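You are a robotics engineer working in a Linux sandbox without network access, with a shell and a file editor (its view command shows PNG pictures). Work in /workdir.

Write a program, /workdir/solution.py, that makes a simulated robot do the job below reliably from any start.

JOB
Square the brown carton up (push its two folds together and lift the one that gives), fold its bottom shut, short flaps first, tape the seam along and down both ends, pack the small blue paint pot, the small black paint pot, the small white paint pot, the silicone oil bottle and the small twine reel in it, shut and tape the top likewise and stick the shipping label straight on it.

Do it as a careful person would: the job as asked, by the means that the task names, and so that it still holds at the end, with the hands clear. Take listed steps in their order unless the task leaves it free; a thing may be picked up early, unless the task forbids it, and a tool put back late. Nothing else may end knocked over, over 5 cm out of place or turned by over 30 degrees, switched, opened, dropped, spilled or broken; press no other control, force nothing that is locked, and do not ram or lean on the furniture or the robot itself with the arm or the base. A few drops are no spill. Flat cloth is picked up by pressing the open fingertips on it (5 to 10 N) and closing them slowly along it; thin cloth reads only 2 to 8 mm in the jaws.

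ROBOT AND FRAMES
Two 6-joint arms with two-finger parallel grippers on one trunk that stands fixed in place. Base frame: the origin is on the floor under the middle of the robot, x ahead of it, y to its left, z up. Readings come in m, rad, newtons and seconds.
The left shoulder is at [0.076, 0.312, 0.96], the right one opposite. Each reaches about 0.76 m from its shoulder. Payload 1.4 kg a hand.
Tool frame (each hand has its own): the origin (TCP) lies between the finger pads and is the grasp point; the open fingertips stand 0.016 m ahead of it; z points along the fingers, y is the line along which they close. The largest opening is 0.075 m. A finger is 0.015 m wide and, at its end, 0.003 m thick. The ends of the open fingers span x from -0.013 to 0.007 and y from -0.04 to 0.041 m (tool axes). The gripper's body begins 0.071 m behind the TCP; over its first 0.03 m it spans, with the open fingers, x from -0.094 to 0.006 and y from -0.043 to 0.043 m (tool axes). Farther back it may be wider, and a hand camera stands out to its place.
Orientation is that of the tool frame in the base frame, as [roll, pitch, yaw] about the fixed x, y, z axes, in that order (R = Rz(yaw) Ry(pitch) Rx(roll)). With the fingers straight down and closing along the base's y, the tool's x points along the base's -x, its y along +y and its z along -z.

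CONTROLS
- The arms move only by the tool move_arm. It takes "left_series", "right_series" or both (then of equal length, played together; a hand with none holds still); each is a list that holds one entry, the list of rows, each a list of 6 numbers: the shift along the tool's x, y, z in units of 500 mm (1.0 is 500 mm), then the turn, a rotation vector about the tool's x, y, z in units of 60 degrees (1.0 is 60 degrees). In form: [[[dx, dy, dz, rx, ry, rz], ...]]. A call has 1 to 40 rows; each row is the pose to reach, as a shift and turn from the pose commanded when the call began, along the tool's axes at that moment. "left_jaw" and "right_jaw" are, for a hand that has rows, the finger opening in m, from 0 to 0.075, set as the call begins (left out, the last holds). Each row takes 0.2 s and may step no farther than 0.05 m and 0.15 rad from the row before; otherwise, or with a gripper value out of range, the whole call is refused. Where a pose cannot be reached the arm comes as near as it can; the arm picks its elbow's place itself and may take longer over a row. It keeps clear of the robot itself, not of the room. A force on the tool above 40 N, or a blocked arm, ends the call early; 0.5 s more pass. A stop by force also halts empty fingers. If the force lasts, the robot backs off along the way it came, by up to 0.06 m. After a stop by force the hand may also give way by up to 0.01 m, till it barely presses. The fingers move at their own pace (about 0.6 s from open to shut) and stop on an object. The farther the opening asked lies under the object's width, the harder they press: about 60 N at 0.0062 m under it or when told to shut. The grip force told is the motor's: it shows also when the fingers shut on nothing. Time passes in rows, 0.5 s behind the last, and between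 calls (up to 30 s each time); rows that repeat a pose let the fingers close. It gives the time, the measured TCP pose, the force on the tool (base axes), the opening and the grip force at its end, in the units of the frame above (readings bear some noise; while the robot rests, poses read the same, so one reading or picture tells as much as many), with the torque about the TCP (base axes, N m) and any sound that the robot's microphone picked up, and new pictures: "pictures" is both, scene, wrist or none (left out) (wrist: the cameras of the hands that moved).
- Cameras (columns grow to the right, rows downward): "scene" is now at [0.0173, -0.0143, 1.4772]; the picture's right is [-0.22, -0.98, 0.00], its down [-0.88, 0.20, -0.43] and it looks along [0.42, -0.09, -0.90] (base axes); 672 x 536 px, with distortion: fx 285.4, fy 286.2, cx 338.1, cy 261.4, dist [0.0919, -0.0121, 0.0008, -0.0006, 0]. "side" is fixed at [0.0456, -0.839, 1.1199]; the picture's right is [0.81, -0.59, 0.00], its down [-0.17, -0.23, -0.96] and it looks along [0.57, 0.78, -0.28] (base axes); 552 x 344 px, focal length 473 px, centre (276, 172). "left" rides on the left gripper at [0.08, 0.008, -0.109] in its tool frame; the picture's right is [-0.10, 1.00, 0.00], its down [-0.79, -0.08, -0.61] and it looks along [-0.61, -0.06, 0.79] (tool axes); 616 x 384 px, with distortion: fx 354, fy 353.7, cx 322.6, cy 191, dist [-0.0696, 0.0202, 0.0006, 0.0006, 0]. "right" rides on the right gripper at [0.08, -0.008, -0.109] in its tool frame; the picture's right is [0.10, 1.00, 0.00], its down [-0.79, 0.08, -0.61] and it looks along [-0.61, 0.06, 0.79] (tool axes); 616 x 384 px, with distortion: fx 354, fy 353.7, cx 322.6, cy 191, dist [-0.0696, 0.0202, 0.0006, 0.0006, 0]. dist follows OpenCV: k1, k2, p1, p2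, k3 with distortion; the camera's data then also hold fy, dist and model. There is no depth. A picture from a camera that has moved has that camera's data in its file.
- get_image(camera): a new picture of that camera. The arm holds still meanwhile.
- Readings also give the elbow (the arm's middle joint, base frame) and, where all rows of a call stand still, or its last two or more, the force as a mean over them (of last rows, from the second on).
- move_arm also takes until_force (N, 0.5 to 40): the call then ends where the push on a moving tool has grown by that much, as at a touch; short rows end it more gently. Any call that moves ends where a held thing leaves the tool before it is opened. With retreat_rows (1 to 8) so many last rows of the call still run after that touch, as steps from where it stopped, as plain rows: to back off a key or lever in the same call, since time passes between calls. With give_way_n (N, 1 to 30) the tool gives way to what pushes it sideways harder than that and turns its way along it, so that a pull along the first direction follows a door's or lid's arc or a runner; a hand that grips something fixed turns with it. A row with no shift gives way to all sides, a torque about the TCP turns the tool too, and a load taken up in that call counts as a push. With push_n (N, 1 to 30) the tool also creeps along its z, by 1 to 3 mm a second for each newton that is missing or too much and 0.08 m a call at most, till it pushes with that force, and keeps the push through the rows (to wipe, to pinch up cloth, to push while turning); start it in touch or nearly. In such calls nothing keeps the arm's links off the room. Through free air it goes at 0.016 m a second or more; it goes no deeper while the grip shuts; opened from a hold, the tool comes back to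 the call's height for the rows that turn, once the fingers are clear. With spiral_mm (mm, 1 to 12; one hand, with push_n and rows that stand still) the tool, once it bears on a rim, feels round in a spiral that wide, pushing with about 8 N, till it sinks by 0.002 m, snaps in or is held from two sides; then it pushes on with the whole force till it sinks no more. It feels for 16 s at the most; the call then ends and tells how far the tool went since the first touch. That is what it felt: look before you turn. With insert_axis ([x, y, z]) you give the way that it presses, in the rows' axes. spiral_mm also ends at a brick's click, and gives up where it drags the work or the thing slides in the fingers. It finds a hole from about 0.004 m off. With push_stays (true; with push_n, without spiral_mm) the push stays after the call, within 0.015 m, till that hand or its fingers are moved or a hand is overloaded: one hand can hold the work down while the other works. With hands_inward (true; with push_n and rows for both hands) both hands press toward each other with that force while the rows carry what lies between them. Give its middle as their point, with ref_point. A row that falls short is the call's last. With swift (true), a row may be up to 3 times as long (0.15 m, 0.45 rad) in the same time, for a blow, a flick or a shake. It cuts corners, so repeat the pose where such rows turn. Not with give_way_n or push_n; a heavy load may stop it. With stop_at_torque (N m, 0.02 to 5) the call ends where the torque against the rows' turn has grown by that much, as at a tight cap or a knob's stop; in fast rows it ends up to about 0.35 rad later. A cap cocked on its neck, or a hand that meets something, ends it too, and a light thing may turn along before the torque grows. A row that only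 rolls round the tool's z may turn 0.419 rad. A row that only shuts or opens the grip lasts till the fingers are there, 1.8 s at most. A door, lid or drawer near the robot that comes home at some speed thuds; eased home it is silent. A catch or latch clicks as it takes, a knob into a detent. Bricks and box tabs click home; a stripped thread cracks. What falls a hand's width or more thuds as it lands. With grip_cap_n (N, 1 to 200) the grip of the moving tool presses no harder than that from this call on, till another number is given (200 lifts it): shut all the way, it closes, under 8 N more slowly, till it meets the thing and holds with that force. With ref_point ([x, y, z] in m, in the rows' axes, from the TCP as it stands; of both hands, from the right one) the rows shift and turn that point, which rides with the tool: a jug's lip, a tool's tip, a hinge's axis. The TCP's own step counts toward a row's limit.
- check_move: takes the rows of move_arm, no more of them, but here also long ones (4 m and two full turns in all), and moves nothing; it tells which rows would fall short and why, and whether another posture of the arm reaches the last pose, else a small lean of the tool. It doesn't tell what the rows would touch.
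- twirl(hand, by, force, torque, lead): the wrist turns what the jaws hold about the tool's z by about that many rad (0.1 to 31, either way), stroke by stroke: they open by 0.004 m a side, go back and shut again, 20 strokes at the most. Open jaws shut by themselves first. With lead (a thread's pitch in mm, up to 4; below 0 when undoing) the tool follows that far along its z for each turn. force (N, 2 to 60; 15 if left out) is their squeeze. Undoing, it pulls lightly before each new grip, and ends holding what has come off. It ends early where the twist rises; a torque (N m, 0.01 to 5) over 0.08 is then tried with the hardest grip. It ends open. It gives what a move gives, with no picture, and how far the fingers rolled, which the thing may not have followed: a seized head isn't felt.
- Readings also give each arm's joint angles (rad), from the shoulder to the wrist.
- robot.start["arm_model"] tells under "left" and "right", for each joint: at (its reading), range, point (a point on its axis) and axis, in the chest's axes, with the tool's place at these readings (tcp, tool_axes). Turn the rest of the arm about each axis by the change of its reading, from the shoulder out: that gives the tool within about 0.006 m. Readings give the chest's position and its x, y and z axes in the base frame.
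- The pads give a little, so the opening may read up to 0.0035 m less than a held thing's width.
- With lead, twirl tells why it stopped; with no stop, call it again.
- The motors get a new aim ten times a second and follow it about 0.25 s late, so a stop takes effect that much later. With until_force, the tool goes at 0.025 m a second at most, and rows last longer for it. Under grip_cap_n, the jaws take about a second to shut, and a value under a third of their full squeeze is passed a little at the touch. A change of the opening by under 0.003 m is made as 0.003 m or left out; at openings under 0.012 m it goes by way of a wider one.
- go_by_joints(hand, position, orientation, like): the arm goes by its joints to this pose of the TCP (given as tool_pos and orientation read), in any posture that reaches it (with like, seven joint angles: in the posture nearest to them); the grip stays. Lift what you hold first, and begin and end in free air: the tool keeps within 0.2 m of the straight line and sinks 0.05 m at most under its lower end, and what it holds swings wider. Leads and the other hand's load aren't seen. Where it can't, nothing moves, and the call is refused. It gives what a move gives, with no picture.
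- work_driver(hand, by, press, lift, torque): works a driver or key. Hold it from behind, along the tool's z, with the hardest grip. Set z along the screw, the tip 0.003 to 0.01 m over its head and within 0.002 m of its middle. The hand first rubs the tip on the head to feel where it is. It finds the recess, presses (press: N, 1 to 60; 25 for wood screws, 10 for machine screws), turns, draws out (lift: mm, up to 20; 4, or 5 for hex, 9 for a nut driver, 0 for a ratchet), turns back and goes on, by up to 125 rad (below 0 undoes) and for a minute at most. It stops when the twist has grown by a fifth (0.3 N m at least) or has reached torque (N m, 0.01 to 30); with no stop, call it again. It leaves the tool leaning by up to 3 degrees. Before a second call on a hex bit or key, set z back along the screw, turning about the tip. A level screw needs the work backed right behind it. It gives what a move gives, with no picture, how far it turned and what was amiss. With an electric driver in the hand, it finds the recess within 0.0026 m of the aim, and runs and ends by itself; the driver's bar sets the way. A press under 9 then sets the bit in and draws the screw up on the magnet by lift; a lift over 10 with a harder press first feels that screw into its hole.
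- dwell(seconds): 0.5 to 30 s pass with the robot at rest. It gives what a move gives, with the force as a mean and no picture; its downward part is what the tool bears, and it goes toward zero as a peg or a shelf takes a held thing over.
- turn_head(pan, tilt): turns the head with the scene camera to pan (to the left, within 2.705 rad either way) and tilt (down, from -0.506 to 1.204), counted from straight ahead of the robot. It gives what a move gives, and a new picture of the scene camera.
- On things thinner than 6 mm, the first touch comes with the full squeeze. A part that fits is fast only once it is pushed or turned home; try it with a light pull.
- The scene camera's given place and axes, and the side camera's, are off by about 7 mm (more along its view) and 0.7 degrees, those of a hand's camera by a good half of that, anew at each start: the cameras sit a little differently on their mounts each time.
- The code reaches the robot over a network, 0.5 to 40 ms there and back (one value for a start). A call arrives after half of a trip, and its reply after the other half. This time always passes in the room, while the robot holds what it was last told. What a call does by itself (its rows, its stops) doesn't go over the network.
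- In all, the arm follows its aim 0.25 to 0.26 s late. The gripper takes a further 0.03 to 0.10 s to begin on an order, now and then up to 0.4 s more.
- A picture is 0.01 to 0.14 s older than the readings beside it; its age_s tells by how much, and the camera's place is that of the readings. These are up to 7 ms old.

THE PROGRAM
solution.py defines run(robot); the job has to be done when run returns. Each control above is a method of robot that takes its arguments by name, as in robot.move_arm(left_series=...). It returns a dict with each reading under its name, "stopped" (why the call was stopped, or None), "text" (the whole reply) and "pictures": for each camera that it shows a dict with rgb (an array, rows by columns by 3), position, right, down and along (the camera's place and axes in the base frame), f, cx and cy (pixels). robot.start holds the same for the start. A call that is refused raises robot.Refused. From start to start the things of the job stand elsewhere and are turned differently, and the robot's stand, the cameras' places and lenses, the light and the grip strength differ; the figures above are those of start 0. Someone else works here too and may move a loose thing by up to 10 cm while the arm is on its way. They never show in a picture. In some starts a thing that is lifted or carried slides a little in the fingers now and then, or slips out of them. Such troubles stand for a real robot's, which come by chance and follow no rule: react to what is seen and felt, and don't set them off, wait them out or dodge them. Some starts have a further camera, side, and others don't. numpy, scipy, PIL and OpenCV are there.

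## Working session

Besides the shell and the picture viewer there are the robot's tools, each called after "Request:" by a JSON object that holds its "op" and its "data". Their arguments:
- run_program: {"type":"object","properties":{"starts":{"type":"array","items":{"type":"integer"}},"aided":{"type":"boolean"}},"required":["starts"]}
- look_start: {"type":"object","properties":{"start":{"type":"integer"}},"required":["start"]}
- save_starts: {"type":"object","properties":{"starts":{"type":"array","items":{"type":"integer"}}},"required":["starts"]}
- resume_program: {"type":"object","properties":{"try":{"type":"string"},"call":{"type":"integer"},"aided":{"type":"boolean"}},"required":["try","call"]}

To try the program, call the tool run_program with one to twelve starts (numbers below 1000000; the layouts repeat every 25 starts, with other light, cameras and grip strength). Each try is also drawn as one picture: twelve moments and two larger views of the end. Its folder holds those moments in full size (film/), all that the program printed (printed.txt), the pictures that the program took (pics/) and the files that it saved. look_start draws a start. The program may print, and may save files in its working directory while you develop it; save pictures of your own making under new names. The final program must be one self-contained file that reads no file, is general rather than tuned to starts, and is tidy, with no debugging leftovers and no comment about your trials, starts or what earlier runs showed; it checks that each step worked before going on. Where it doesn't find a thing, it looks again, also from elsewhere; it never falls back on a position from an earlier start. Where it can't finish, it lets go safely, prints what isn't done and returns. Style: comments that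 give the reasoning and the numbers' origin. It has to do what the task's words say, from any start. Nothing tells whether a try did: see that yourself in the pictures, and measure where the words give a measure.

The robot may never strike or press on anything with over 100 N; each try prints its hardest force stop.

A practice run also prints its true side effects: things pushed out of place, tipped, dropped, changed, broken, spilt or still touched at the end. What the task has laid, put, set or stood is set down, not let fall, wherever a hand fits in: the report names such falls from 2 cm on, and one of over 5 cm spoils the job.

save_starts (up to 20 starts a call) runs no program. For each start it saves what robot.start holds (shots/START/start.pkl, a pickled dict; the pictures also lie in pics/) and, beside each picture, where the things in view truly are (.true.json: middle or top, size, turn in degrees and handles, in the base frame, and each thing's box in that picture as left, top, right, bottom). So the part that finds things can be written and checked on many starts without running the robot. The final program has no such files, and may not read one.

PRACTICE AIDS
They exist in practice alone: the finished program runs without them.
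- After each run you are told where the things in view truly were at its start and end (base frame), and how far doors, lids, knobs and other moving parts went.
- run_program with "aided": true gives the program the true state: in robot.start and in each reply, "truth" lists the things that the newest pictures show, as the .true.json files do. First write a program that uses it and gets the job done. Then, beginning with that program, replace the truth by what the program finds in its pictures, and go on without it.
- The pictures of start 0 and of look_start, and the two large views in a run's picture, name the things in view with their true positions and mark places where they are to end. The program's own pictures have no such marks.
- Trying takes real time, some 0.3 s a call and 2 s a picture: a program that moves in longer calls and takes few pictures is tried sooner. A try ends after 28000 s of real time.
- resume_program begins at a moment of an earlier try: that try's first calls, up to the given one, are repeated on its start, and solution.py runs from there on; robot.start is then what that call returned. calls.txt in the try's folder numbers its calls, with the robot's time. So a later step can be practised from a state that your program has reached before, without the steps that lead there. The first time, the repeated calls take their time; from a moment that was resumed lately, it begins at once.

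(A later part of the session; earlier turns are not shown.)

Request:
{"op": "run_program", "data": {"starts": [191,192,193,194,195,196,197,198,199,200,202,203], "aided": true}}

```text
start 191: the program ran to its end; ended at 2102 s after 1269 calls; force stops 0; side effects: none; picture: runs/146_start191/film.png
truly, at the start (base frame, m): brown carton middle [0.457, -0.096, 0.742], turned -115.0 degrees; small blue paint pot middle [0.394, 0.25, 0.776], turned -89.0 degrees; brown carton inside top [0.417, -0.078, 0.821], turned -115.0 degrees; small black paint pot middle [0.406, 0.173, 0.776], turned -81.0 degrees; small white paint pot middle [0.419, 0.096, 0.776], turned -73.0 degrees; silicone oil bottle middle [0.32, 0.205, 0.783], turned -81.0 degrees; small twine reel middle [0.335, 0.116, 0.772], turned 99.0 degrees; shipping label middle [0.549, 0.112, 0.815], turned -85.0 degrees; order board middle [0.365, 0.167, 0.743], turned -81.0 degrees; brown carton back bottom flap middle [0.31, -0.199, 0.751], turned to 0.0 degrees (shut 90.0, open 0.0); brown carton front bottom flap middle [0.376, -0.059, 0.742], turned to 0.0 degrees (shut 90.0, open 0.0); brown carton left bottom flap middle [0.391, -0.035, 0.748], turned to 0.0 degrees (shut 90.0, open 0.0); brown carton right bottom flap middle [0.302, -0.226, 0.744], turned to -0.0 degrees (shut 90.0, open 0.0); brown carton back wall middle [0.392, -0.237, 0.751], turned to 178.0 degrees (shut 90.0, open 0.0); label feeder middle [0.575, 0.115, 0.777], turned -85.0 degrees; brown carton left wall middle [0.469, -0.071, 0.748], turned to 2.0 degrees (shut 90.0, open 0.0)
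truly, at the end (base frame, m): small blue paint pot middle [0.419, -0.151, 0.777], turned 25.0 degrees; brown carton inside top [0.465, -0.228, 0.748], turned -90.0 degrees; small black paint pot middle [0.51, -0.149, 0.777], turned 26.0 degrees; small white paint pot middle [0.421, -0.227, 0.773], turned 55.0 degrees; silicone oil bottle middle [0.484, -0.185, 0.784], turned 24.0 degrees; small twine reel middle [0.507, -0.223, 0.769], turned -139.0 degrees; shipping label middle [0.446, -0.237, 0.845], turned 179.0 degrees
truly, parts that move: brown carton back bottom flap turns from 90 (shut) to 0 (open) degrees: 0 at the start, -23.2 to 90.5 on the way, 90 at the end; brown carton front bottom flap turns from 90 (shut) to 0 (open) degrees: 0 at the start, -6 to 90.5 on the way, 90 at the end; brown carton left bottom flap turns from 90 (shut) to 0 (open) degrees: 0 at the start, 0 to 168.1 on the way, 89.7 at the end; brown carton right bottom flap turns from 90 (shut) to 0 (open) degrees: -0 at the start, -0 to 165.2 on the way, 90.8 at the end; brown carton back wall turns from 90 (shut) to 0 (open) degrees: 178 at the start, 45 to 178 on the way, 92.2 at the end; brown carton left wall turns from 90 (shut) to 0 (open) degrees: 2 at the start, 2 to 135 on the way, 87.8 at the end; brown carton right wall turns from 90 (shut) to 0 (open) degrees: 2 at the start, 2 to 135 on the way, 87.8 at the end; brown carton left top flap turns from 90 (shut) to 0 (open) degrees: 0 at the start, -0.1 to 100.6 on the way, 90 at the end

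start 192: the program ran to its end; ended at 1737 s after 1032 calls; force stops 0; side effects: none; picture: runs/146_start192/film.png
truly, at the start (base frame, m): small blue paint pot middle [0.447, -0.011, 0.776], turned 87.0 degrees; brown carton inside top [0.479, -0.235, 0.821], turned -87.0 degrees; small black paint pot middle [0.44, 0.066, 0.776], turned 95.0 degrees; small white paint pot middle [0.433, 0.144, 0.776], turned 103.0 degrees; silicone oil bottle middle [0.524, 0.029, 0.783], turned 95.0 degrees; small twine reel middle [0.516, 0.118, 0.772], turned -85.0 degrees; shipping label middle [0.666, 0.014, 0.815], turned -94.0 degrees; brown carton left bottom flap middle [0.436, -0.209, 0.748], turned to 0.0 degrees (shut 90.0, open 0.0); brown carton front bottom flap middle [0.434, -0.237, 0.742], turned to 0.0 degrees (shut 90.0, open 0.0); brown carton left wall middle [0.522, -0.205, 0.748], turned to 2.0 degrees (shut 90.0, open 0.0); brown carton back bottom flap middle [0.442, -0.392, 0.751], turned to 0.0 degrees (shut 90.0, open 0.0); brown carton right bottom flap middle [0.448, -0.419, 0.744], turned to -0.0 degrees (shut 90.0, open 0.0); brown carton back wall middle [0.532, -0.387, 0.751], turned to 178.0 degrees (shut 90.0, open 0.0); order board middle [0.482, 0.07, 0.743], turned 95.0 degrees; brown carton left top flap middle [0.609, -0.2, 0.748], turned to 0.0 degrees (shut 90.0, open 0.0); brown carton front top flap middle [0.614, -0.228, 0.742], turned to 0.0 degrees (shut 90.0, open 0.0)
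truly, at the end (base frame, m): small blue paint pot middle [0.43, -0.143, 0.777], turned -107.0 degrees; brown carton inside top [0.485, -0.219, 0.748], turned -90.0 degrees; small black paint pot middle [0.525, -0.141, 0.777], turned -115.0 degrees; small white paint pot middle [0.443, -0.224, 0.773], turned -146.0 degrees; silicone oil bottle middle [0.498, -0.177, 0.784], turned -149.0 degrees; small twine reel middle [0.519, -0.219, 0.769], turned 26.0 degrees; shipping label middle [0.469, -0.224, 0.846], turned 177.0 degrees
truly, parts that move: brown carton left bottom flap turns from 90 (shut) to 0 (open) degrees: 0 at the start, 0 to 171.1 on the way, 89.7 at the end; brown carton front bottom flap turns from 90 (shut) to 0 (open) degrees: 0 at the start, -4.3 to 90.6 on the way, 90 at the end; brown carton left wall turns from 90 (shut) to 0 (open) degrees: 2 at the start, 2 to 92.9 on the way, 88 at the end; brown carton back bottom flap turns from 90 (shut) to 0 (open) degrees: 0 at the start, -29.1 to 90.5 on the way, 90 at the end; brown carton right bottom flap turns from 90 (shut) to 0 (open) degrees: -0 at the start, -0.6 to 169.7 on the way, 91 at the end; brown carton back wall turns from 90 (shut) to 0 (open) degrees: 178 at the start, 45 to 178 on the way, 92 at the end; brown carton left top flap turns from 90 (shut) to 0 (open) degrees: 0 at the start, 0 to 102.5 on the way, 89.9 at the end; brown carton front top flap turns from 90 (shut) to 0 (open) degrees: 0 at the start, -4.5 to 90.5 on the way, 90.2 at the end

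start 193: the program ran to its end; ended at 1794 s after 1062 calls; force stops 0; side effects: none; picture: runs/146_start193/film.png
truly, at the start (base frame, m): brown carton middle [0.511, -0.14, 0.742], turned -92.0 degrees; small blue paint pot middle [0.512, 0.173, 0.776], turned -98.0 degrees; brown carton inside top [0.466, -0.139, 0.821], turned -92.0 degrees; small black paint pot middle [0.512, 0.095, 0.776], turned -90.0 degrees; small white paint pot middle [0.512, 0.017, 0.776], turned -82.0 degrees; silicone oil bottle middle [0.432, 0.14, 0.783], turned -90.0 degrees; small twine reel middle [0.432, 0.05, 0.772], turned 90.0 degrees; shipping label middle [0.639, 0.09, 0.815], turned -90.0 degrees; brown carton front bottom flap middle [0.421, -0.137, 0.742], turned to -0.0 degrees (shut 90.0, open 0.0); brown carton left bottom flap middle [0.425, -0.11, 0.748], turned to 0.0 degrees (shut 90.0, open 0.0); brown carton back bottom flap middle [0.416, -0.292, 0.751], turned to 0.0 degrees (shut 90.0, open 0.0); brown carton right bottom flap middle [0.419, -0.32, 0.744], turned to -0.0 degrees (shut 90.0, open 0.0); brown carton left wall middle [0.512, -0.113, 0.748], turned to 2.0 degrees (shut 90.0, open 0.0); brown carton back wall middle [0.506, -0.295, 0.751], turned to 178.0 degrees (shut 90.0, open 0.0); brown carton right wall middle [0.505, -0.323, 0.744], turned to 2.0 degrees (shut 90.0, open 0.0); brown carton left top flap middle [0.598, -0.115, 0.748], turned to 0.0 degrees (shut 90.0, open 0.0)
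truly, at the end (base frame, m): small blue paint pot middle [0.418, -0.147, 0.777], turned -47.0 degrees; brown carton inside top [0.469, -0.215, 0.748], turned -89.0 degrees; small black paint pot middle [0.5, -0.142, 0.777], turned 23.0 degrees; small white paint pot middle [0.413, -0.215, 0.773], turned 47.0 degrees; silicone oil bottle middle [0.467, -0.171, 0.784], turned 0.0 degrees; small twine reel middle [0.49, -0.215, 0.769], turned -131.0 degrees; shipping label middle [0.451, -0.221, 0.845], turned 178.0 degrees
truly, parts that move: brown carton front bottom flap turns from 90 (shut) to 0 (open) degrees: -0 at the start, -4.7 to 90.5 on the way, 90 at the end; brown carton left bottom flap turns from 90 (shut) to 0 (open) degrees: 0 at the start, 0 to 169.9 on the way, 89.7 at the end; brown carton back bottom flap turns from 90 (shut) to 0 (open) degrees: 0 at the start, -31.6 to 90.6 on the way, 90 at the end; brown carton right bottom flap turns from 90 (shut) to 0 (open) degrees: -0 at the start, -1.6 to 171.4 on the way, 94.4 at the end; brown carton left wall turns from 90 (shut) to 0 (open) degrees: 2 at the start, 2 to 94.7 on the way, 87.5 at the end; brown carton back wall turns from 90 (shut) to 0 (open) degrees: 178 at the start, 45 to 178 on the way, 92.5 at the end; brown carton right wall turns from 90 (shut) to 0 (open) degrees: 2 at the start, 2 to 135 on the way, 87.5 at the end; brown carton left top flap turns from 90 (shut) to 0 (open) degrees: 0 at the start, -0.1 to 102.7 on the way, 90 at the end

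start 194: the program ran to its end; ended at 1698 s after 1008 calls; force stops 0; side effects: none; picture: runs/146_start194/film.png
truly, at the start (base frame, m): brown carton middle [0.449, -0.279, 0.742], turned -85.0 degrees; small blue paint pot middle [0.306, -0.103, 0.776], turned 74.0 degrees; brown carton inside top [0.405, -0.283, 0.821], turned -85.0 degrees; small black paint pot middle [0.317, -0.025, 0.776], turned 82.0 degrees; small white paint pot middle [0.328, 0.052, 0.776], turned 90.0 degrees; silicone oil bottle middle [0.39, -0.081, 0.783], turned 82.0 degrees; small twine reel middle [0.403, 0.008, 0.772], turned -98.0 degrees; shipping label middle [0.551, -0.015, 0.815], turned -75.0 degrees; brown carton left bottom flap middle [0.361, -0.26, 0.748], turned to 0.0 degrees (shut 90.0, open 0.0); brown carton front bottom flap middle [0.36, -0.287, 0.742], turned to 0.0 degrees (shut 90.0, open 0.0); brown carton back bottom flap middle [0.375, -0.442, 0.751], turned to 0.0 degrees (shut 90.0, open 0.0); brown carton left wall middle [0.447, -0.251, 0.748], turned to 2.0 degrees (shut 90.0, open 0.0); brown carton right bottom flap middle [0.381, -0.469, 0.744], turned to -0.0 degrees (shut 90.0, open 0.0); brown carton back wall middle [0.464, -0.433, 0.751], turned to 178.0 degrees (shut 90.0, open 0.0); brown carton right wall middle [0.467, -0.461, 0.744], turned to 2.0 degrees (shut 90.0, open 0.0); brown carton left top flap middle [0.533, -0.243, 0.748], turned to 0.0 degrees (shut 90.0, open 0.0)
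truly, at the end (base frame, m): brown carton middle [0.49, -0.292, 0.792], turned -92.0 degrees; small blue paint pot middle [0.369, -0.217, 0.777], turned -118.0 degrees; brown carton inside top [0.41, -0.29, 0.748], turned -92.0 degrees; small black paint pot middle [0.448, -0.219, 0.777], turned -64.0 degrees; small white paint pot middle [0.369, -0.288, 0.773], turned -85.0 degrees; silicone oil bottle middle [0.426, -0.251, 0.784], turned -69.0 degrees; small twine reel middle [0.446, -0.293, 0.769], turned 66.0 degrees; shipping label middle [0.395, -0.29, 0.845], turned -180.0 degrees
truly, parts that move: brown carton left bottom flap turns from 90 (shut) to 0 (open) degrees: 0 at the start, 0 to 172 on the way, 89.7 at the end; brown carton front bottom flap turns from 90 (shut) to 0 (open) degrees: 0 at the start, -8.9 to 90.6 on the way, 90 at the end; brown carton back bottom flap turns from 90 (shut) to 0 (open) degrees: 0 at the start, -20.5 to 90.6 on the way, 90 at the end; brown carton left wall turns from 90 (shut) to 0 (open) degrees: 2 at the start, 2 to 96.9 on the way, 87.8 at the end; brown carton right bottom flap turns from 90 (shut) to 0 (open) degrees: -0 at the start, -0 to 170.1 on the way, 93.8 at the end; brown carton back wall turns from 90 (shut) to 0 (open) degrees: 178 at the start, 45 to 178 on the way, 92.2 at the end; brown carton right wall turns from 90 (shut) to 0 (open) degrees: 2 at the start, 2 to 135 on the way, 87.8 at the end; brown carton left top flap turns from 90 (shut) to 0 (open) degrees: 0 at the start, -0.2 to 100.6 on the way, 89.8 at the end

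start 195: the program ran to its end; ended at 2040 s after 1188 calls; force stops 0; side effects: none; picture: runs/146_start195/film.png
truly, at the start (base frame, m): brown carton middle [0.472, -0.225, 0.742], turned -118.0 degrees; small blue paint pot middle [0.384, 0.133, 0.776], turned -89.0 degrees; brown carton inside top [0.433, -0.204, 0.821], turned -118.0 degrees; small black paint pot middle [0.396, 0.056, 0.776], turned -81.0 degrees; small white paint pot middle [0.408, -0.021, 0.776], turned -73.0 degrees; silicone oil bottle middle [0.31, 0.088, 0.783], turned -81.0 degrees; small twine reel middle [0.324, -0.001, 0.772], turned 99.0 degrees; shipping label middle [0.516, 0.001, 0.815], turned -87.0 degrees; order board middle [0.354, 0.049, 0.743], turned -81.0 degrees; brown carton left bottom flap middle [0.409, -0.16, 0.748], turned to 0.0 degrees (shut 90.0, open 0.0); brown carton front bottom flap middle [0.393, -0.183, 0.742], turned to 0.0 degrees (shut 90.0, open 0.0); brown carton back bottom flap middle [0.321, -0.32, 0.751], turned to 0.0 degrees (shut 90.0, open 0.0); label feeder middle [0.542, 0.002, 0.777], turned -87.0 degrees; brown carton right bottom flap middle [0.311, -0.346, 0.744], turned to -0.0 degrees (shut 90.0, open 0.0); brown carton left wall middle [0.485, -0.2, 0.748], turned to 2.0 degrees (shut 90.0, open 0.0); brown carton back wall middle [0.4, -0.362, 0.751], turned to 178.0 degrees (shut 90.0, open 0.0)
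truly, at the end (base frame, m): brown carton middle [0.526, -0.224, 0.792], turned -88.0 degrees; small blue paint pot middle [0.409, -0.155, 0.777], turned 15.0 degrees; brown carton inside top [0.447, -0.227, 0.748], turned -88.0 degrees; small black paint pot middle [0.492, -0.149, 0.777], turned 48.0 degrees; small white paint pot middle [0.407, -0.227, 0.773], turned 44.0 degrees; silicone oil bottle middle [0.459, -0.186, 0.784], turned 57.0 degrees; small twine reel middle [0.489, -0.225, 0.769], turned -60.0 degrees; shipping label middle [0.416, -0.23, 0.845], turned -176.0 degrees
truly, parts that move: brown carton left bottom flap turns from 90 (shut) to 0 (open) degrees: 0 at the start, 0 to 172 on the way, 89.7 at the end; brown carton front bottom flap turns from 90 (shut) to 0 (open) degrees: 0 at the start, -5.8 to 90.5 on the way, 90 at the end; brown carton back bottom flap turns from 90 (shut) to 0 (open) degrees: 0 at the start, -25.7 to 90.5 on the way, 90 at the end; brown carton right bottom flap turns from 90 (shut) to 0 (open) degrees: -0 at the start, -0 to 172 on the way, 93.5 at the end; brown carton left wall turns from 90 (shut) to 0 (open) degrees: 2 at the start, 2 to 92.6 on the way, 87.5 at the end; brown carton back wall turns from 90 (shut) to 0 (open) degrees: 178 at the start, 45 to 178 on the way, 92.5 at the end; brown carton right wall turns from 90 (shut) to 0 (open) degrees: 2 at the start, 2 to 135 on the way, 87.5 at the end; brown carton left top flap turns from 90 (shut) to 0 (open) degrees: 0 at the start, -0.1 to 99.9 on the way, 89.9 at the end

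start 196: the program ran to its end; ended at 1799 s after 1069 calls; force stops 0; side effects: none; picture: runs/146_start196/film.png
truly, at the start (base frame, m): brown carton middle [0.48, -0.099, 0.742], turned -93.0 degrees; small blue paint pot middle [0.421, 0.317, 0.776], turned -82.0 degrees; brown carton inside top [0.436, -0.097, 0.821], turned -93.0 degrees; small black paint pot middle [0.442, 0.242, 0.776], turned -74.0 degrees; small white paint pot middle [0.464, 0.167, 0.776], turned -66.0 degrees; silicone oil bottle middle [0.353, 0.263, 0.783], turned -74.0 degrees; small twine reel middle [0.378, 0.176, 0.772], turned 106.0 degrees; shipping label middle [0.609, 0.171, 0.815], turned -64.0 degrees; order board middle [0.402, 0.23, 0.743], turned -74.0 degrees; brown carton left bottom flap middle [0.396, -0.068, 0.748], turned to 0.0 degrees (shut 90.0, open 0.0); brown carton front bottom flap middle [0.39, -0.095, 0.742], turned to 0.0 degrees (shut 90.0, open 0.0); brown carton left wall middle [0.482, -0.072, 0.748], turned to 2.0 degrees (shut 90.0, open 0.0); brown carton back bottom flap middle [0.384, -0.25, 0.751], turned to 0.0 degrees (shut 90.0, open 0.0); brown carton back wall middle [0.474, -0.254, 0.751], turned to 178.0 degrees (shut 90.0, open 0.0); brown carton left top flap middle [0.568, -0.076, 0.748], turned to 0.0 degrees (shut 90.0, open 0.0); brown carton front top flap middle [0.57, -0.103, 0.742], turned to 0.0 degrees (shut 90.0, open 0.0)
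truly, at the end (base frame, m): brown carton middle [0.546, -0.209, 0.792], turned -92.0 degrees; small blue paint pot middle [0.413, -0.13, 0.777], turned -7.0 degrees; brown carton inside top [0.467, -0.207, 0.748], turned -92.0 degrees; small black paint pot middle [0.496, -0.127, 0.777], turned 16.0 degrees; small white paint pot middle [0.411, -0.204, 0.773], turned 26.0 degrees; silicone oil bottle middle [0.47, -0.156, 0.784], turned 3.0 degrees; small twine reel middle [0.486, -0.203, 0.769], turned -157.0 degrees; shipping label middle [0.451, -0.215, 0.845], turned -180.0 degrees
truly, parts that move: brown carton left bottom flap turns from 90 (shut) to 0 (open) degrees: 0 at the start, 0 to 172 on the way, 89.7 at the end; brown carton front bottom flap turns from 90 (shut) to 0 (open) degrees: 0 at the start, -5.4 to 90.6 on the way, 90 at the end; brown carton left wall turns from 90 (shut) to 0 (open) degrees: 2 at the start, 2 to 135 on the way, 88 at the end; brown carton back bottom flap turns from 90 (shut) to 0 (open) degrees: 0 at the start, -21.1 to 90.6 on the way, 90 at the end; brown carton back wall turns from 90 (shut) to 0 (open) degrees: 178 at the start, 45 to 178 on the way, 92 at the end; brown carton left top flap turns from 90 (shut) to 0 (open) degrees: 0 at the start, -0.2 to 103.8 on the way, 90 at the end; brown carton front top flap turns from 90 (shut) to 0 (open) degrees: 0 at the start, -4.3 to 90.5 on the way, 90.2 at the end; brown carton back top flap turns from 90 (shut) to 0 (open) degrees: 0 at the start, -2.5 to 90.3 on the way, 90.3 at the end

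start 197: the program ran to its end; ended at 1770 s after 1087 calls; force stops 0; side effects: none; picture: runs/146_start197/film.png
truly, at the start (base frame, m): brown carton middle [0.506, -0.07, 0.742], turned -85.0 degrees; small blue paint pot middle [0.428, 0.089, 0.776], turned 81.0 degrees; brown carton inside top [0.462, -0.074, 0.821], turned -85.0 degrees; small black paint pot middle [0.429, 0.167, 0.776], turned 89.0 degrees; small white paint pot middle [0.43, 0.245, 0.776], turned 97.0 degrees; silicone oil bottle middle [0.509, 0.121, 0.783], turned 89.0 degrees; small twine reel middle [0.51, 0.211, 0.772], turned -91.0 degrees; shipping label middle [0.636, 0.149, 0.815], turned -94.0 degrees; brown carton left bottom flap middle [0.418, -0.05, 0.748], turned to 0.0 degrees (shut 90.0, open 0.0); brown carton front bottom flap middle [0.417, -0.078, 0.742], turned to 0.0 degrees (shut 90.0, open 0.0); brown carton back bottom flap middle [0.43, -0.233, 0.751], turned to 0.0 degrees (shut 90.0, open 0.0); brown carton left wall middle [0.504, -0.043, 0.748], turned to 2.0 degrees (shut 90.0, open 0.0); brown carton right bottom flap middle [0.436, -0.26, 0.744], turned to -0.0 degrees (shut 90.0, open 0.0); brown carton back wall middle [0.52, -0.225, 0.751], turned to 178.0 degrees (shut 90.0, open 0.0); order board middle [0.471, 0.166, 0.743], turned 89.0 degrees; brown carton right wall middle [0.522, -0.253, 0.744], turned to 2.0 degrees (shut 90.0, open 0.0)
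truly, at the end (base frame, m): small blue paint pot middle [0.408, -0.145, 0.777], turned -146.0 degrees; brown carton inside top [0.438, -0.222, 0.748], turned -94.0 degrees; small black paint pot middle [0.485, -0.143, 0.777], turned -170.0 degrees; small white paint pot middle [0.403, -0.215, 0.773], turned -168.0 degrees; silicone oil bottle middle [0.452, -0.18, 0.784], turned -166.0 degrees; small twine reel middle [0.478, -0.222, 0.769], turned 2.0 degrees; shipping label middle [0.419, -0.223, 0.845], turned 174.0 degrees
truly, parts that move: brown carton left bottom flap turns from 90 (shut) to 0 (open) degrees: 0 at the start, 0 to 171.6 on the way, 89.7 at the end; brown carton front bottom flap turns from 90 (shut) to 0 (open) degrees: 0 at the start, -5 to 90.7 on the way, 90 at the end; brown carton back bottom flap turns from 90 (shut) to 0 (open) degrees: 0 at the start, -28.2 to 90.8 on the way, 90 at the end; brown carton left wall turns from 90 (shut) to 0 (open) degrees: 2 at the start, 2 to 94.7 on the way, 89.7 at the end; brown carton right bottom flap turns from 90 (shut) to 0 (open) degrees: -0 at the start, -1.5 to 172 on the way, 92.3 at the end; brown carton back wall turns from 90 (shut) to 0 (open) degrees: 178 at the start, 45 to 178 on the way, 90.3 at the end; brown carton right wall turns from 90 (shut) to 0 (open) degrees: 2 at the start, 2 to 135 on the way, 89.7 at the end; brown carton left top flap turns from 90 (shut) to 0 (open) degrees: 0 at the start, -0.3 to 102.3 on the way, 89.9 at the end

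start 198: the program ran to its end; ended at 1700 s after 1044 calls; force stops 0; side effects: none; picture: runs/146_start198/film.png
truly, at the start (base frame, m): brown carton middle [0.525, -0.172, 0.742], turned -90.0 degrees; small blue paint pot middle [0.512, 0.173, 0.776], turned -98.0 degrees; brown carton inside top [0.48, -0.172, 0.821], turned -90.0 degrees; small black paint pot middle [0.512, 0.095, 0.776], turned -90.0 degrees; small white paint pot middle [0.512, 0.017, 0.776], turned -82.0 degrees; silicone oil bottle middle [0.432, 0.14, 0.783], turned -90.0 degrees; small twine reel middle [0.432, 0.05, 0.772], turned 90.0 degrees; shipping label middle [0.639, 0.09, 0.815], turned -90.0 degrees; brown carton left bottom flap middle [0.439, -0.144, 0.748], turned to 0.0 degrees (shut 90.0, open 0.0); brown carton front bottom flap middle [0.435, -0.172, 0.742], turned to 0.0 degrees (shut 90.0, open 0.0); brown carton back bottom flap middle [0.435, -0.327, 0.751], turned to 0.0 degrees (shut 90.0, open 0.0); brown carton left wall middle [0.525, -0.144, 0.748], turned to 2.0 degrees (shut 90.0, open 0.0); brown carton right bottom flap middle [0.439, -0.354, 0.744], turned to -0.0 degrees (shut 90.0, open 0.0); brown carton back wall middle [0.525, -0.327, 0.751], turned to 178.0 degrees (shut 90.0, open 0.0); order board middle [0.47, 0.095, 0.743], turned -90.0 degrees; brown carton left top flap middle [0.611, -0.144, 0.748], turned to 0.0 degrees (shut 90.0, open 0.0)
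truly, at the end (base frame, m): brown carton middle [0.523, -0.227, 0.792], turned -90.0 degrees; small blue paint pot middle [0.402, -0.156, 0.777], turned 27.0 degrees; brown carton inside top [0.444, -0.227, 0.748], turned -90.0 degrees; small black paint pot middle [0.486, -0.152, 0.777], turned 29.0 degrees; small white paint pot middle [0.405, -0.225, 0.773], turned 60.0 degrees; silicone oil bottle middle [0.457, -0.181, 0.784], turned 12.0 degrees; small twine reel middle [0.487, -0.223, 0.769], turned -150.0 degrees; shipping label middle [0.417, -0.234, 0.845], turned 178.0 degrees
truly, parts that move: brown carton left bottom flap turns from 90 (shut) to 0 (open) degrees: 0 at the start, 0 to 172 on the way, 89.7 at the end; brown carton front bottom flap turns from 90 (shut) to 0 (open) degrees: 0 at the start, -6.3 to 90.5 on the way, 90 at the end; brown carton back bottom flap turns from 90 (shut) to 0 (open) degrees: 0 at the start, -34.2 to 90.6 on the way, 90 at the end; brown carton left wall turns from 90 (shut) to 0 (open) degrees: 2 at the start, 2 to 93.8 on the way, 87.7 at the end; brown carton right bottom flap turns from 90 (shut) to 0 (open) degrees: -0 at the start, -1.2 to 172 on the way, 96.4 at the end; brown carton back wall turns from 90 (shut) to 0 (open) degrees: 178 at the start, 45 to 178 on the way, 92.3 at the end; brown carton left top flap turns from 90 (shut) to 0 (open) degrees: 0 at the start, -0.1 to 100.7 on the way, 90 at the end; brown carton front top flap turns from 90 (shut) to 0 (open) degrees: 0 at the start, -4.6 to 90.5 on the way, 90.2 at the end

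start 199: the program ran to its end; ended at 1248 s after 675 calls; force stops 0; side effects: pk black was dropped, not set down; small black paint pot was let fall 7 cm into its place; picture: runs/146_start199/film.png
truly, at the start (base frame, m): brown carton middle [0.525, -0.172, 0.742], turned -90.0 degrees; small blue paint pot middle [0.512, 0.173, 0.776], turned -98.0 degrees; brown carton inside top [0.48, -0.172, 0.821], turned -90.0 degrees; small black paint pot middle [0.512, 0.095, 0.776], turned -90.0 degrees; small white paint pot middle [0.512, 0.017, 0.776], turned -82.0 degrees; silicone oil bottle middle [0.432, 0.14, 0.783], turned -90.0 degrees; small twine reel middle [0.432, 0.05, 0.772], turned 90.0 degrees; shipping label middle [0.639, 0.09, 0.815], turned -90.0 degrees; brown carton left bottom flap middle [0.439, -0.144, 0.748], turned to 0.0 degrees (shut 90.0, open 0.0); brown carton front bottom flap middle [0.435, -0.172, 0.742], turned to 0.0 degrees (shut 90.0, open 0.0); brown carton left wall middle [0.525, -0.144, 0.748], turned to 2.0 degrees (shut 90.0, open 0.0); brown carton back bottom flap middle [0.435, -0.327, 0.751], turned to 0.0 degrees (shut 90.0, open 0.0); brown carton right bottom flap middle [0.439, -0.354, 0.744], turned to -0.0 degrees (shut 90.0, open 0.0); order board middle [0.47, 0.095, 0.743], turned -90.0 degrees; brown carton back wall middle [0.525, -0.327, 0.751], turned to 178.0 degrees (shut 90.0, open 0.0); brown carton left top flap middle [0.611, -0.144, 0.748], turned to 0.0 degrees (shut 90.0, open 0.0)
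truly, at the end (base frame, m): brown carton middle [0.399, -0.243, 0.792], turned 94.0 degrees; small blue paint pot middle [0.528, -0.305, 0.777], turned 160.0 degrees; brown carton inside top [0.478, -0.237, 0.748], turned 94.0 degrees; small black paint pot middle [0.396, -0.03, 0.773], turned -39.0 degrees; small white paint pot middle [0.512, 0.017, 0.776], turned -82.0 degrees; silicone oil bottle middle [0.432, 0.14, 0.783], turned -90.0 degrees; small twine reel middle [0.432, 0.05, 0.772], turned 90.0 degrees; shipping label middle [0.639, 0.09, 0.815], turned -90.0 degrees; red tape gun middle [0.376, -0.7, 0.769], turned 7.0 degrees
truly, parts that move: brown carton left bottom flap turns from 90 (shut) to 0 (open) degrees: 0 at the start, 0 to 170.8 on the way, 89.9 at the end; brown carton front bottom flap turns from 90 (shut) to 0 (open) degrees: 0 at the start, -5 to 90.4 on the way, 90.2 at the end; brown carton left wall turns from 90 (shut) to 0 (open) degrees: 2 at the start, 2 to 95.2 on the way, 87.5 at the end; brown carton back bottom flap turns from 90 (shut) to 0 (open) degrees: 0 at the start, -29.3 to 90.5 on the way, 90.2 at the end; brown carton right bottom flap turns from 90 (shut) to 0 (open) degrees: -0 at the start, -0.6 to 172 on the way, 94.2 at the end; brown carton back wall turns from 90 (shut) to 0 (open) degrees: 178 at the start, 45 to 178 on the way, 92.5 at the end; brown carton left top flap turns from 90 (shut) to 0 (open) degrees: 0 at the start, 0 to 0 on the way, -0 at the end; brown carton front top flap turns from 90 (shut) to 0 (open) degrees: 0 at the start, -0.4 to 1.9 on the way, 0.9 at the end

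start 200: the program ran to its end; ended at 1840 s after 1081 calls; force stops 0; side effects: none; picture: runs/146_start200/film.png
truly, at the start (base frame, m): brown carton middle [0.503, -0.131, 0.742], turned -96.0 degrees; small blue paint pot middle [0.487, 0.254, 0.776], turned -89.0 degrees; brown carton inside top [0.459, -0.126, 0.821], turned -96.0 degrees; small black paint pot middle [0.499, 0.177, 0.776], turned -81.0 degrees; small white paint pot middle [0.512, 0.1, 0.776], turned -73.0 degrees; silicone oil bottle middle [0.413, 0.209, 0.783], turned -81.0 degrees; small twine reel middle [0.427, 0.12, 0.772], turned 99.0 degrees; shipping label middle [0.621, 0.033, 0.815], turned -87.0 degrees; order board middle [0.458, 0.17, 0.743], turned -81.0 degrees; brown carton left bottom flap middle [0.42, -0.094, 0.748], turned to 0.0 degrees (shut 90.0, open 0.0); brown carton front bottom flap middle [0.414, -0.121, 0.742], turned to 0.0 degrees (shut 90.0, open 0.0); brown carton back bottom flap middle [0.397, -0.275, 0.751], turned to 0.0 degrees (shut 90.0, open 0.0); brown carton left wall middle [0.506, -0.103, 0.748], turned to 2.0 degrees (shut 90.0, open 0.0); brown carton right bottom flap middle [0.398, -0.303, 0.744], turned to -0.0 degrees (shut 90.0, open 0.0); brown carton back wall middle [0.487, -0.285, 0.751], turned to 178.0 degrees (shut 90.0, open 0.0); label feeder middle [0.647, 0.035, 0.777], turned -87.0 degrees
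truly, at the end (base frame, m): small blue paint pot middle [0.395, -0.152, 0.777], turned 10.0 degrees; brown carton inside top [0.445, -0.23, 0.748], turned -92.0 degrees; small black paint pot middle [0.479, -0.155, 0.777], turned 59.0 degrees; small white paint pot middle [0.397, -0.228, 0.773], turned 40.0 degrees; silicone oil bottle middle [0.455, -0.19, 0.784], turned 20.0 degrees; small twine reel middle [0.468, -0.232, 0.769], turned -155.0 degrees; shipping label middle [0.621, 0.033, 0.815], turned -87.0 degrees
truly, parts that move: brown carton left bottom flap turns from 90 (shut) to 0 (open) degrees: 0 at the start, 0 to 169.3 on the way, 89.7 at the end; brown carton front bottom flap turns from 90 (shut) to 0 (open) degrees: 0 at the start, -4.6 to 90.5 on the way, 90 at the end; brown carton back bottom flap turns from 90 (shut) to 0 (open) degrees: 0 at the start, -29.1 to 90.5 on the way, 90 at the end; brown carton left wall turns from 90 (shut) to 0 (open) degrees: 2 at the start, 2 to 96.7 on the way, 87.5 at the end; brown carton right bottom flap turns from 90 (shut) to 0 (open) degrees: -0 at the start, -1.1 to 171.1 on the way, 92.1 at the end; brown carton back wall turns from 90 (shut) to 0 (open) degrees: 178 at the start, 45 to 178 on the way, 92.5 at the end; brown carton right wall turns from 90 (shut) to 0 (open) degrees: 2 at the start, 2 to 135 on the way, 87.5 at the end; brown carton left top flap turns from 90 (shut) to 0 (open) degrees: 0 at the start, -0.1 to 102.5 on the way, 89.9 at the end

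start 202: the program ran to its end; ended at 1945 s after 1178 calls; force stops 0; side effects: none; picture: runs/146_start202/film.png
truly, at the start (base frame, m): small blue paint pot middle [0.5, 0.083, 0.776], turned -101.0 degrees; brown carton inside top [0.452, -0.286, 0.821], turned -90.0 degrees; small black paint pot middle [0.496, 0.005, 0.776], turned -93.0 degrees; small white paint pot middle [0.492, -0.073, 0.776], turned -85.0 degrees; silicone oil bottle middle [0.418, 0.054, 0.783], turned -93.0 degrees; small twine reel middle [0.414, -0.036, 0.772], turned 87.0 degrees; shipping label middle [0.636, -0.068, 0.815], turned -88.0 degrees; brown carton left bottom flap middle [0.41, -0.258, 0.748], turned to 0.0 degrees (shut 90.0, open 0.0); brown carton front bottom flap middle [0.406, -0.286, 0.742], turned to 0.0 degrees (shut 90.0, open 0.0); brown carton left wall middle [0.496, -0.259, 0.748], turned to 2.0 degrees (shut 90.0, open 0.0); brown carton back bottom flap middle [0.405, -0.441, 0.751], turned to 0.0 degrees (shut 90.0, open 0.0); brown carton right bottom flap middle [0.409, -0.468, 0.744], turned to -0.0 degrees (shut 90.0, open 0.0); brown carton back wall middle [0.495, -0.441, 0.751], turned to 178.0 degrees (shut 90.0, open 0.0); brown carton left top flap middle [0.582, -0.259, 0.748], turned to 0.0 degrees (shut 90.0, open 0.0); brown carton right wall middle [0.495, -0.469, 0.744], turned to 2.0 degrees (shut 90.0, open 0.0); brown carton front top flap middle [0.586, -0.287, 0.742], turned to 0.0 degrees (shut 90.0, open 0.0)
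truly, at the end (base frame, m): brown carton middle [0.511, -0.282, 0.792], turned -92.0 degrees; small blue paint pot middle [0.399, -0.201, 0.777], turned -7.0 degrees; brown carton inside top [0.432, -0.278, 0.748], turned -92.0 degrees; small black paint pot middle [0.465, -0.199, 0.777], turned 45.0 degrees; small white paint pot middle [0.386, -0.274, 0.773], turned 45.0 degrees; silicone oil bottle middle [0.441, -0.232, 0.784], turned 46.0 degrees; small twine reel middle [0.461, -0.283, 0.769], turned -66.0 degrees; shipping label middle [0.41, -0.29, 0.845], turned 178.0 degrees
truly, parts that move: brown carton left bottom flap turns from 90 (shut) to 0 (open) degrees: 0 at the start, 0 to 171.9 on the way, 89.7 at the end; brown carton front bottom flap turns from 90 (shut) to 0 (open) degrees: 0 at the start, -6.6 to 90.6 on the way, 90 at the end; brown carton left wall turns from 90 (shut) to 0 (open) degrees: 2 at the start, 2 to 95.1 on the way, 87.9 at the end; brown carton back bottom flap turns from 90 (shut) to 0 (open) degrees: 0 at the start, -27.4 to 90.5 on the way, 90 at the end; brown carton right bottom flap turns from 90 (shut) to 0 (open) degrees: -0 at the start, -0.3 to 171.2 on the way, 93.1 at the end; brown carton back wall turns from 90 (shut) to 0 (open) degrees: 178 at the start, 45 to 178 on the way, 92.1 at the end; brown carton left top flap turns from 90 (shut) to 0 (open) degrees: 0 at the start, -0.8 to 103.3 on the way, 89.9 at the end; brown carton right wall turns from 90 (shut) to 0 (open) degrees: 2 at the start, 2 to 135 on the way, 87.9 at the end

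start 203: the program ran to its end; ended at 1727 s after 1019 calls; force stops 0; side effects: none; picture: runs/146_start203/film.png
truly, at the start (base frame, m): brown carton middle [0.37, -0.211, 0.742], turned -87.0 degrees; small blue paint pot middle [0.431, 0.11, 0.776], turned -114.0 degrees; brown carton inside top [0.326, -0.213, 0.821], turned -87.0 degrees; small black paint pot middle [0.41, 0.035, 0.776], turned -106.0 degrees; small white paint pot middle [0.389, -0.04, 0.776], turned -98.0 degrees; silicone oil bottle middle [0.345, 0.1, 0.783], turned -106.0 degrees; small twine reel middle [0.321, 0.013, 0.772], turned 74.0 degrees; shipping label middle [0.535, -0.023, 0.815], turned -99.0 degrees; brown carton left bottom flap middle [0.283, -0.188, 0.748], turned to 0.0 degrees (shut 90.0, open 0.0); brown carton front bottom flap middle [0.28, -0.216, 0.742], turned to 0.0 degrees (shut 90.0, open 0.0); brown carton left wall middle [0.369, -0.183, 0.748], turned to 2.0 degrees (shut 90.0, open 0.0); order board middle [0.37, 0.046, 0.743], turned -106.0 degrees; brown carton back bottom flap middle [0.289, -0.37, 0.751], turned to 0.0 degrees (shut 90.0, open 0.0); brown carton back wall middle [0.379, -0.365, 0.751], turned to 178.0 degrees (shut 90.0, open 0.0); brown carton left top flap middle [0.455, -0.179, 0.748], turned to 0.0 degrees (shut 90.0, open 0.0); brown carton front top flap middle [0.46, -0.206, 0.742], turned to 0.0 degrees (shut 90.0, open 0.0)
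truly, at the end (base frame, m): small blue paint pot middle [0.424, -0.154, 0.777], turned -7.0 degrees; brown carton inside top [0.467, -0.227, 0.748], turned -89.0 degrees; small black paint pot middle [0.503, -0.152, 0.777], turned 31.0 degrees; small white paint pot middle [0.424, -0.229, 0.773], turned 23.0 degrees; silicone oil bottle middle [0.479, -0.189, 0.784], turned 31.0 degrees; small twine reel middle [0.508, -0.224, 0.769], turned -73.0 degrees; shipping label middle [0.449, -0.237, 0.845], turned 180.0 degrees
truly, parts that move: brown carton left bottom flap turns from 90 (shut) to 0 (open) degrees: 0 at the start, 0 to 171.7 on the way, 89.7 at the end; brown carton front bottom flap turns from 90 (shut) to 0 (open) degrees: 0 at the start, -4.1 to 90.5 on the way, 90 at the end; brown carton left wall turns from 90 (shut) to 0 (open) degrees: 2 at the start, 2 to 135 on the way, 87.5 at the end; brown carton back bottom flap turns from 90 (shut) to 0 (open) degrees: 0 at the start, -30.1 to 90.5 on the way, 90 at the end; brown carton back wall turns from 90 (shut) to 0 (open) degrees: 178 at the start, 45 to 178 on the way, 92.5 at the end; brown carton left top flap turns from 90 (shut) to 0 (open) degrees: 0 at the start, 0 to 102.2 on the way, 90 at the end; brown carton front top flap turns from 90 (shut) to 0 (open) degrees: 0 at the start, -4.7 to 90.5 on the way, 90.2 at the end; brown carton right bottom flap turns from 90 (shut) to 0 (open) degrees: -0 at the start, -0 to 171.7 on the way, 92.4 at the end
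```

```bash
cd /workdir; for r in runs/146_*; do echo "#### $r $(tail -1 $r/out.txt | cut -c1-60)"; grep -E "Could|attitude|GAVE|Trace|Error|While|fallen|^   label" $r/out.txt | cut -c1-150; done; echo; sed -n '/pack the black/,$p' runs/146_start199/out.txt | cut -c1-190 | head -90
```

```text
#### runs/146_start191 == 1269 t2102 (1677s) DONE
Could not square the carton up: the flat carton does not slide to its place.
Could not tape the first half of the bottom seam: the tape does not run down the end.
Could not tape the first half of the bottom seam: the tape does not run down the end.
   label [-7. -3.] -0.0
#### runs/146_start192 == 1032 t1737 (1416s) DONE
   attitude 2.8 1.65 [1.5 1.3 0.9 0.9 0.9 1.2 1.5 1.6 1.5 1.6 1.5 1.1 0.7 0.8 0.9 1.3 1.3 1.4]
   label [-2. -8.] -0.6
#### runs/146_start193 == 1062 t1794 (1485s) DONE
   label [-5. -5.] -1.0
#### runs/146_start194 == 1008 t1698 (1387s) DONE
Could not pack the black paint pot: a move ended early: stopped in row 4 (right hand): the held thing left the tool; the commanded pose is now the mea
   attitude 2.43 1.81 [1.5 1.3 1.2 1.2 1.3 1.8 1.8 1.4 1.4 1.6 1.6 1.3 1.2 1.1 1.6 1.5 1.3 1.4]
   label [ 2. -8.] 1.7
#### runs/146_start195 == 1188 t2040 (1767s) DONE
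Could not tape the first half of the bottom seam: a move ended early: stopped in row 17 (right hand): the held thing left the tool; the commanded pose
Could not tape the first half of the top seam: the gun is not as expected in the hand.
   label [0. 8.] 2.1
#### runs/146_start196 == 1069 t1799 (1452s) DONE
   attitude 1.61 1.18 [0.7 0.8 0.8 0.9 0.5 0.7 1.2 1.1 1.  0.8 0.8 0.9 0.7 0.6 0.7 1.  0.8 0.9]
Could not pack the oil bottle: the oil bottle is not to be made out.
   attitude 1.6 1.14 [0.7 0.7 0.8 0.8 0.7 0.6 0.9 1.1 1.  0.6 0.8 0.9 0.6 0.6 0.7 1.1 0.5 0.9]
Could not pack the oil bottle: the oil bottle is not to be made out.
   attitude 1.66 1.11 [0.7 0.8 0.8 0.9 0.8 0.7 1.  1.1 1.  0.7 0.8 1.  0.7 0.6 0.9 1.  0.6 1. ]
   label [-6. -8.] 1.9
#### runs/146_start197 == 1087 t1770 (1436s) DONE
Could not fold the bottom flaps: a move ended early: stopped in row 1 (left hand): the arm was blocked; the commanded pose is now the measured one.
   label [-3. -3.] -1.9
#### runs/146_start198 == 1044 t1700 (1409s) DONE
   label [-3.  5.] -1.3
#### runs/146_start199 GAVE UP
   attitude 2.55 1.68 [1.6 1.7 1.7 1.6 1.4 1.4 1.3 1.2 1.4 1.7 1.7 1.5 1.7 1.5 1.4 1.3 1.2 1.4]
Could not pack the black paint pot: a move ended early: stopped in row 4 (right hand): the held thing left the tool; the commanded pose is now the mea
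   attitude 0.64 1.04 [0.6 0.6 0.5 0.6 0.8 1.  0.8 0.2 0.7 0.6 0.6 0.6 0.7 0.9 0.9 0.8 0.5 0.6]
Could not pack the black paint pot: the black paint pot is not to be made out.
   attitude 0.62 0.95 [0.7 0.6 0.5 0.6 0.8 0.9 0.8 0.8 0.7 0.4 0.4 0.6 0.7 0.9 0.8 0.7 0.7 0.7]
Could not pack the black paint pot: the black paint pot is not to be made out.
   attitude 0.64 0.96 [0.7 0.5 0.5 0.6 0.7 1.  0.8 0.7 0.6 0.7 0.5 0.5 0.6 1.  0.8 0.7 0.6 0.6]
Could not pack the black paint pot: the black paint pot is not to be made out.
   attitude 0.71 0.95 [0.6 0.7 0.6 0.6 0.8 0.9 0.8 0.3 0.8 0.6 0.6 0.6 0.7 0.9 0.9 0.7 0.6 0.7]
Could not pack the black paint pot: the black paint pot is not to be made out.
   attitude 0.59 1.08 [0.4 0.5 0.6 0.6 0.8 1.1 0.8 0.7 0.2 0.4 0.4 0.6 0.8 1.  1.  0.7 0.7 0.4]
Could not pack the black paint pot: the black paint pot is not to be made out.
GAVE UP
#### runs/146_start200 GAVE UP
   attitude 2.44 1.59 [1.3 1.5 1.5 1.3 1.4 1.3 1.3 1.2 1.2 1.3 1.6 1.5 1.4 1.3 1.3 1.2 1.2 1.2]
Could not tape the second half of the top seam: a move ended early: stopped in row 30 (right hand): the held thing left the tool; the commanded pose i
Could not tape the second half of the top seam: the fingers missed the gun's handle.
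Could not tape the second half of the top seam: the fingers missed the gun's handle.
Could not tape the second half of the top seam: the fingers missed the gun's handle.
Could not tape the second half of the top seam: a move ended early: stopped in row 4 (right hand): the arm was blocked (hand on something outside); th
Could not tape the second half of the top seam: a move ended early: stopped in row 4 (right hand): the arm was blocked (hand on something outside); th
GAVE UP
#### runs/146_start202 == 1178 t1945 (1594s) DONE
Could not tape the first half of the bottom seam: the tape does not run down the end.
Could not tape the first half of the bottom seam: the tape does not run down the end.
   label [-10.  -1.] 0.5
#### runs/146_start203 == 1019 t1728 (1429s) DONE
   label [-6. -5.] -0.7

== 556 t951 (796s) pack the black paint pot
   ck 556
   557 see carton [ 0.477 -0.231] 4 [93.  2.  1. -9. -2.] 1.00 0.89 0.7 e  
   558 see black paint pot [0.506 0.096] 0 1.00 0.70 2.0 e [-6.  1.] 0 
   558 see white paint pot [0.513 0.018] 1 1.00 0.76 1.9 e [1. 1.] 0 
   558 see oil bottle [0.436 0.143] 0 0.88 0.64 1.7 e [4. 3.] 0 
   558 see twine reel [0.432 0.051] 0 1.00 0.77 1.1 e [0. 1.] 0 
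   relay [ 0.39 -0.03  0.74] 0.335 [15] [np.float64(-0.05), np.float64(0.0)]
   561 UNSURE black paint pot [0.501 0.119] 1 0.30 0.39 1.9 e [-11.  24.] 0 
   563 see black paint pot [0.507 0.095] 0 1.00 0.82 1.5 e [-5. -0.] 0 
   attitude 2.55 1.68 [1.6 1.7 1.7 1.6 1.4 1.4 1.3 1.2 1.4 1.7 1.7 1.5 1.7 1.5 1.4 1.3 1.2 1.4]
   565 see black paint pot [0.508 0.095] 0 1.00 0.80 1.5 e [-4. -0.] 0 
   grasp left [0.55  0.016]
    572 at l [ 4. -6. 44.] o71 F[0. 0. 0.]
    573 grip l [ 4. -6. 44.] o36 F[0. 1. 1.]
   584 see black paint pot [ 0.393 -0.032] -1 0.77 0.80 0.7 e [-1.  5.] 0 
   grasp right [0.255 0.019]
    589 at r [-2. -2. 42.] o70 F[-1.  0. -0.]
    590 grip r [-2. -2. 41.] o36 F[-1. -0.  2.]
    lost 592 ['right'] 
    DEV 592 right 262mm 44deg [-0.5   0.03 -0.27  0.32  0.21  0.23] 16 STOP
Could not pack the black paint pot: a move ended early: stopped in row 4 (right hand): the held thing left the tool; the commanded pose is now the measured one.
FAILED 592 ['<lambda>:2832', 'pack:2572', 'approach:1376', '<lambda>:2573', 'travel:469', 'play:523']
   597 see carton [ 0.477 -0.231] 4 [93.  2.  1. -9. -2.] 1.00 0.89 0.6 e  
   flaps [ 2.  1. -9. -2.] bb=90 fb=90 lb=90 bt=-5 lw=88
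   ck 601
   602 see carton [ 0.477 -0.231] 4 [93.  3.  1. -9. -2.] 1.00 0.89 0.6 e  
   604 see black paint pot [0.294 0.184] 0 0.72 0.64 2.3 e [-102.  214.] 14 
   attitude 0.64 1.04 [0.6 0.6 0.5 0.6 0.8 1.  0.8 0.2 0.7 0.6 0.6 0.6 0.7 0.9 0.9 0.8 0.5 0.6]
   607 UNSURE black paint pot [0.296 0.213] -79 0.38 0.53 3.0 e [-94. 214.] 14 lying -79 -39.0 
Could not pack the black paint pot: the black paint pot is not to be made out.
FAILED 607 ['<lambda>:2832', 'pack:2556', 'fetch_item:2537', 'examine:1453']
   613 see carton [ 0.477 -0.231] 4 [93.  3.  1. -9. -2.] 1.00 0.89 0.7 e  
   flaps [ 3.  1. -9. -2.] bb=90 fb=90 lb=90 bt=-5 lw=88
   ck 617
   618 see carton [ 0.477 -0.231] 4 [93.  3.  1. -9. -2.] 1.00 0.89 0.6 e  
   620 see black paint pot [0.295 0.185] 0 0.74 0.65 2.0 e [-101.  215.] 14 
   attitude 0.62 0.95 [0.7 0.6 0.5 0.6 0.8 0.9 0.8 0.8 0.7 0.4 0.4 0.6 0.7 0.9 0.8 0.7 0.7 0.7]
   623 UNSURE black paint pot [0.296 0.172] 82 0.33 0.53 3.5 e [-96. 232.] 14 lying 82 -39.0 
Could not pack the black paint pot: the black paint pot is not to be made out.
FAILED 623 ['<lambda>:2832', 'pack:2556', 'fetch_item:2537', 'examine:1453']
   629 see carton [ 0.477 -0.231] 4 [93.  3.  1. -9. -2.] 0.99 0.89 0.6 e  
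   flaps [ 3.  1. -9. -2.] fb=90 lb=90 bt=-5 lw=88
   ck 633
   634 see carton [ 0.477 -0.231] 4 [93.  3.  1. -9. -2.] 1.00 0.89 0.6 e  
   636 see black paint pot [0.294 0.184] 1 0.75 0.66 2.3 e [-102.  214.] 14 
   attitude 0.64 0.96 [0.7 0.5 0.5 0.6 0.7 1.  0.8 0.7 0.6 0.7 0.5 0.5 0.6 1.  0.8 0.7 0.6 0.6]
   639 UNSURE black paint pot [0.295 0.159] 81 0.28 0.51 4.0 e [-97. 219.] 14 lying 81 -39.0 
Could not pack the black paint pot: the black paint pot is not to be made out.
FAILED 639 ['<lambda>:2832', 'pack:2556', 'fetch_item:2537', 'examine:1453']
   644 see carton [ 0.477 -0.231] 4 [93.  3.  1. -9. -2.] 1.00 0.89 0.7 e  
   flaps [ 3.  1. -9. -2.] bb=90 fb=90 lb=90 bt=-5 lw=88
   ck 648
   649 see carton [ 0.477 -0.231] 4 [93.  3.  1. -9. -2.] 1.00 0.90 0.7 e  
   651 see black paint pot [0.295 0.184] 1 0.70 0.64 2.0 e [-101.  214.] 14 
   attitude 0.71 0.95 [0.6 0.7 0.6 0.6 0.8 0.9 0.8 0.3 0.8 0.6 0.6 0.6 0.7 0.9 0.9 0.7 0.6 0.7]
   654 UNSURE black paint pot [0.295 0.172] 81 0.31 0.54 3.5 e [-96. 231.] 14 lying 81 -39.0 
Could not pack the black paint pot: the black paint pot is not to be made out.
FAILED 654 ['<lambda>:2832', 'pack:2556', 'fetch_item:2537', 'examine:1453']
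   660 see carton [ 0.477 -0.231] 4 [93.  3.  1. -9. -2.] 1.00 0.89 0.6 e  
   flaps [ 3.  1. -9. -2.] bb=90 fb=90 lb=90 bt=-5 lw=88
   ck 664
   665 see carton [ 0.477 -0.231] 4 [93.  3.  1. -9. -2.] 1.00 0.89 0.6 e  
   667 see black paint pot [0.294 0.184] 1 0.73 0.64 2.2 e [-102.  214.] 14 
   attitude 0.59 1.08 [0.4 0.5 0.6 0.6 0.8 1.1 0.8 0.7 0.2 0.4 0.4 0.6 0.8 1.  1.  0.7 0.7 0.4]
   670 UNSURE black paint pot [0.296 0.205] -79 0.38 0.53 2.8 e [-94. 206.] 14 lying -79 -39.0 
Could not pack the black paint pot: the black paint pot is not to be made out.
FAILED 670 ['<lambda>:2832', 'pack:2556', 'fetch_item:2537', 'examine:1453']
GAVE UP
```

```bash
cd /workdir; sed -n '/stick the label/,$p' runs/146_start200/out.txt | cut -c1-190 | head -70
```

```text
(no output)
```

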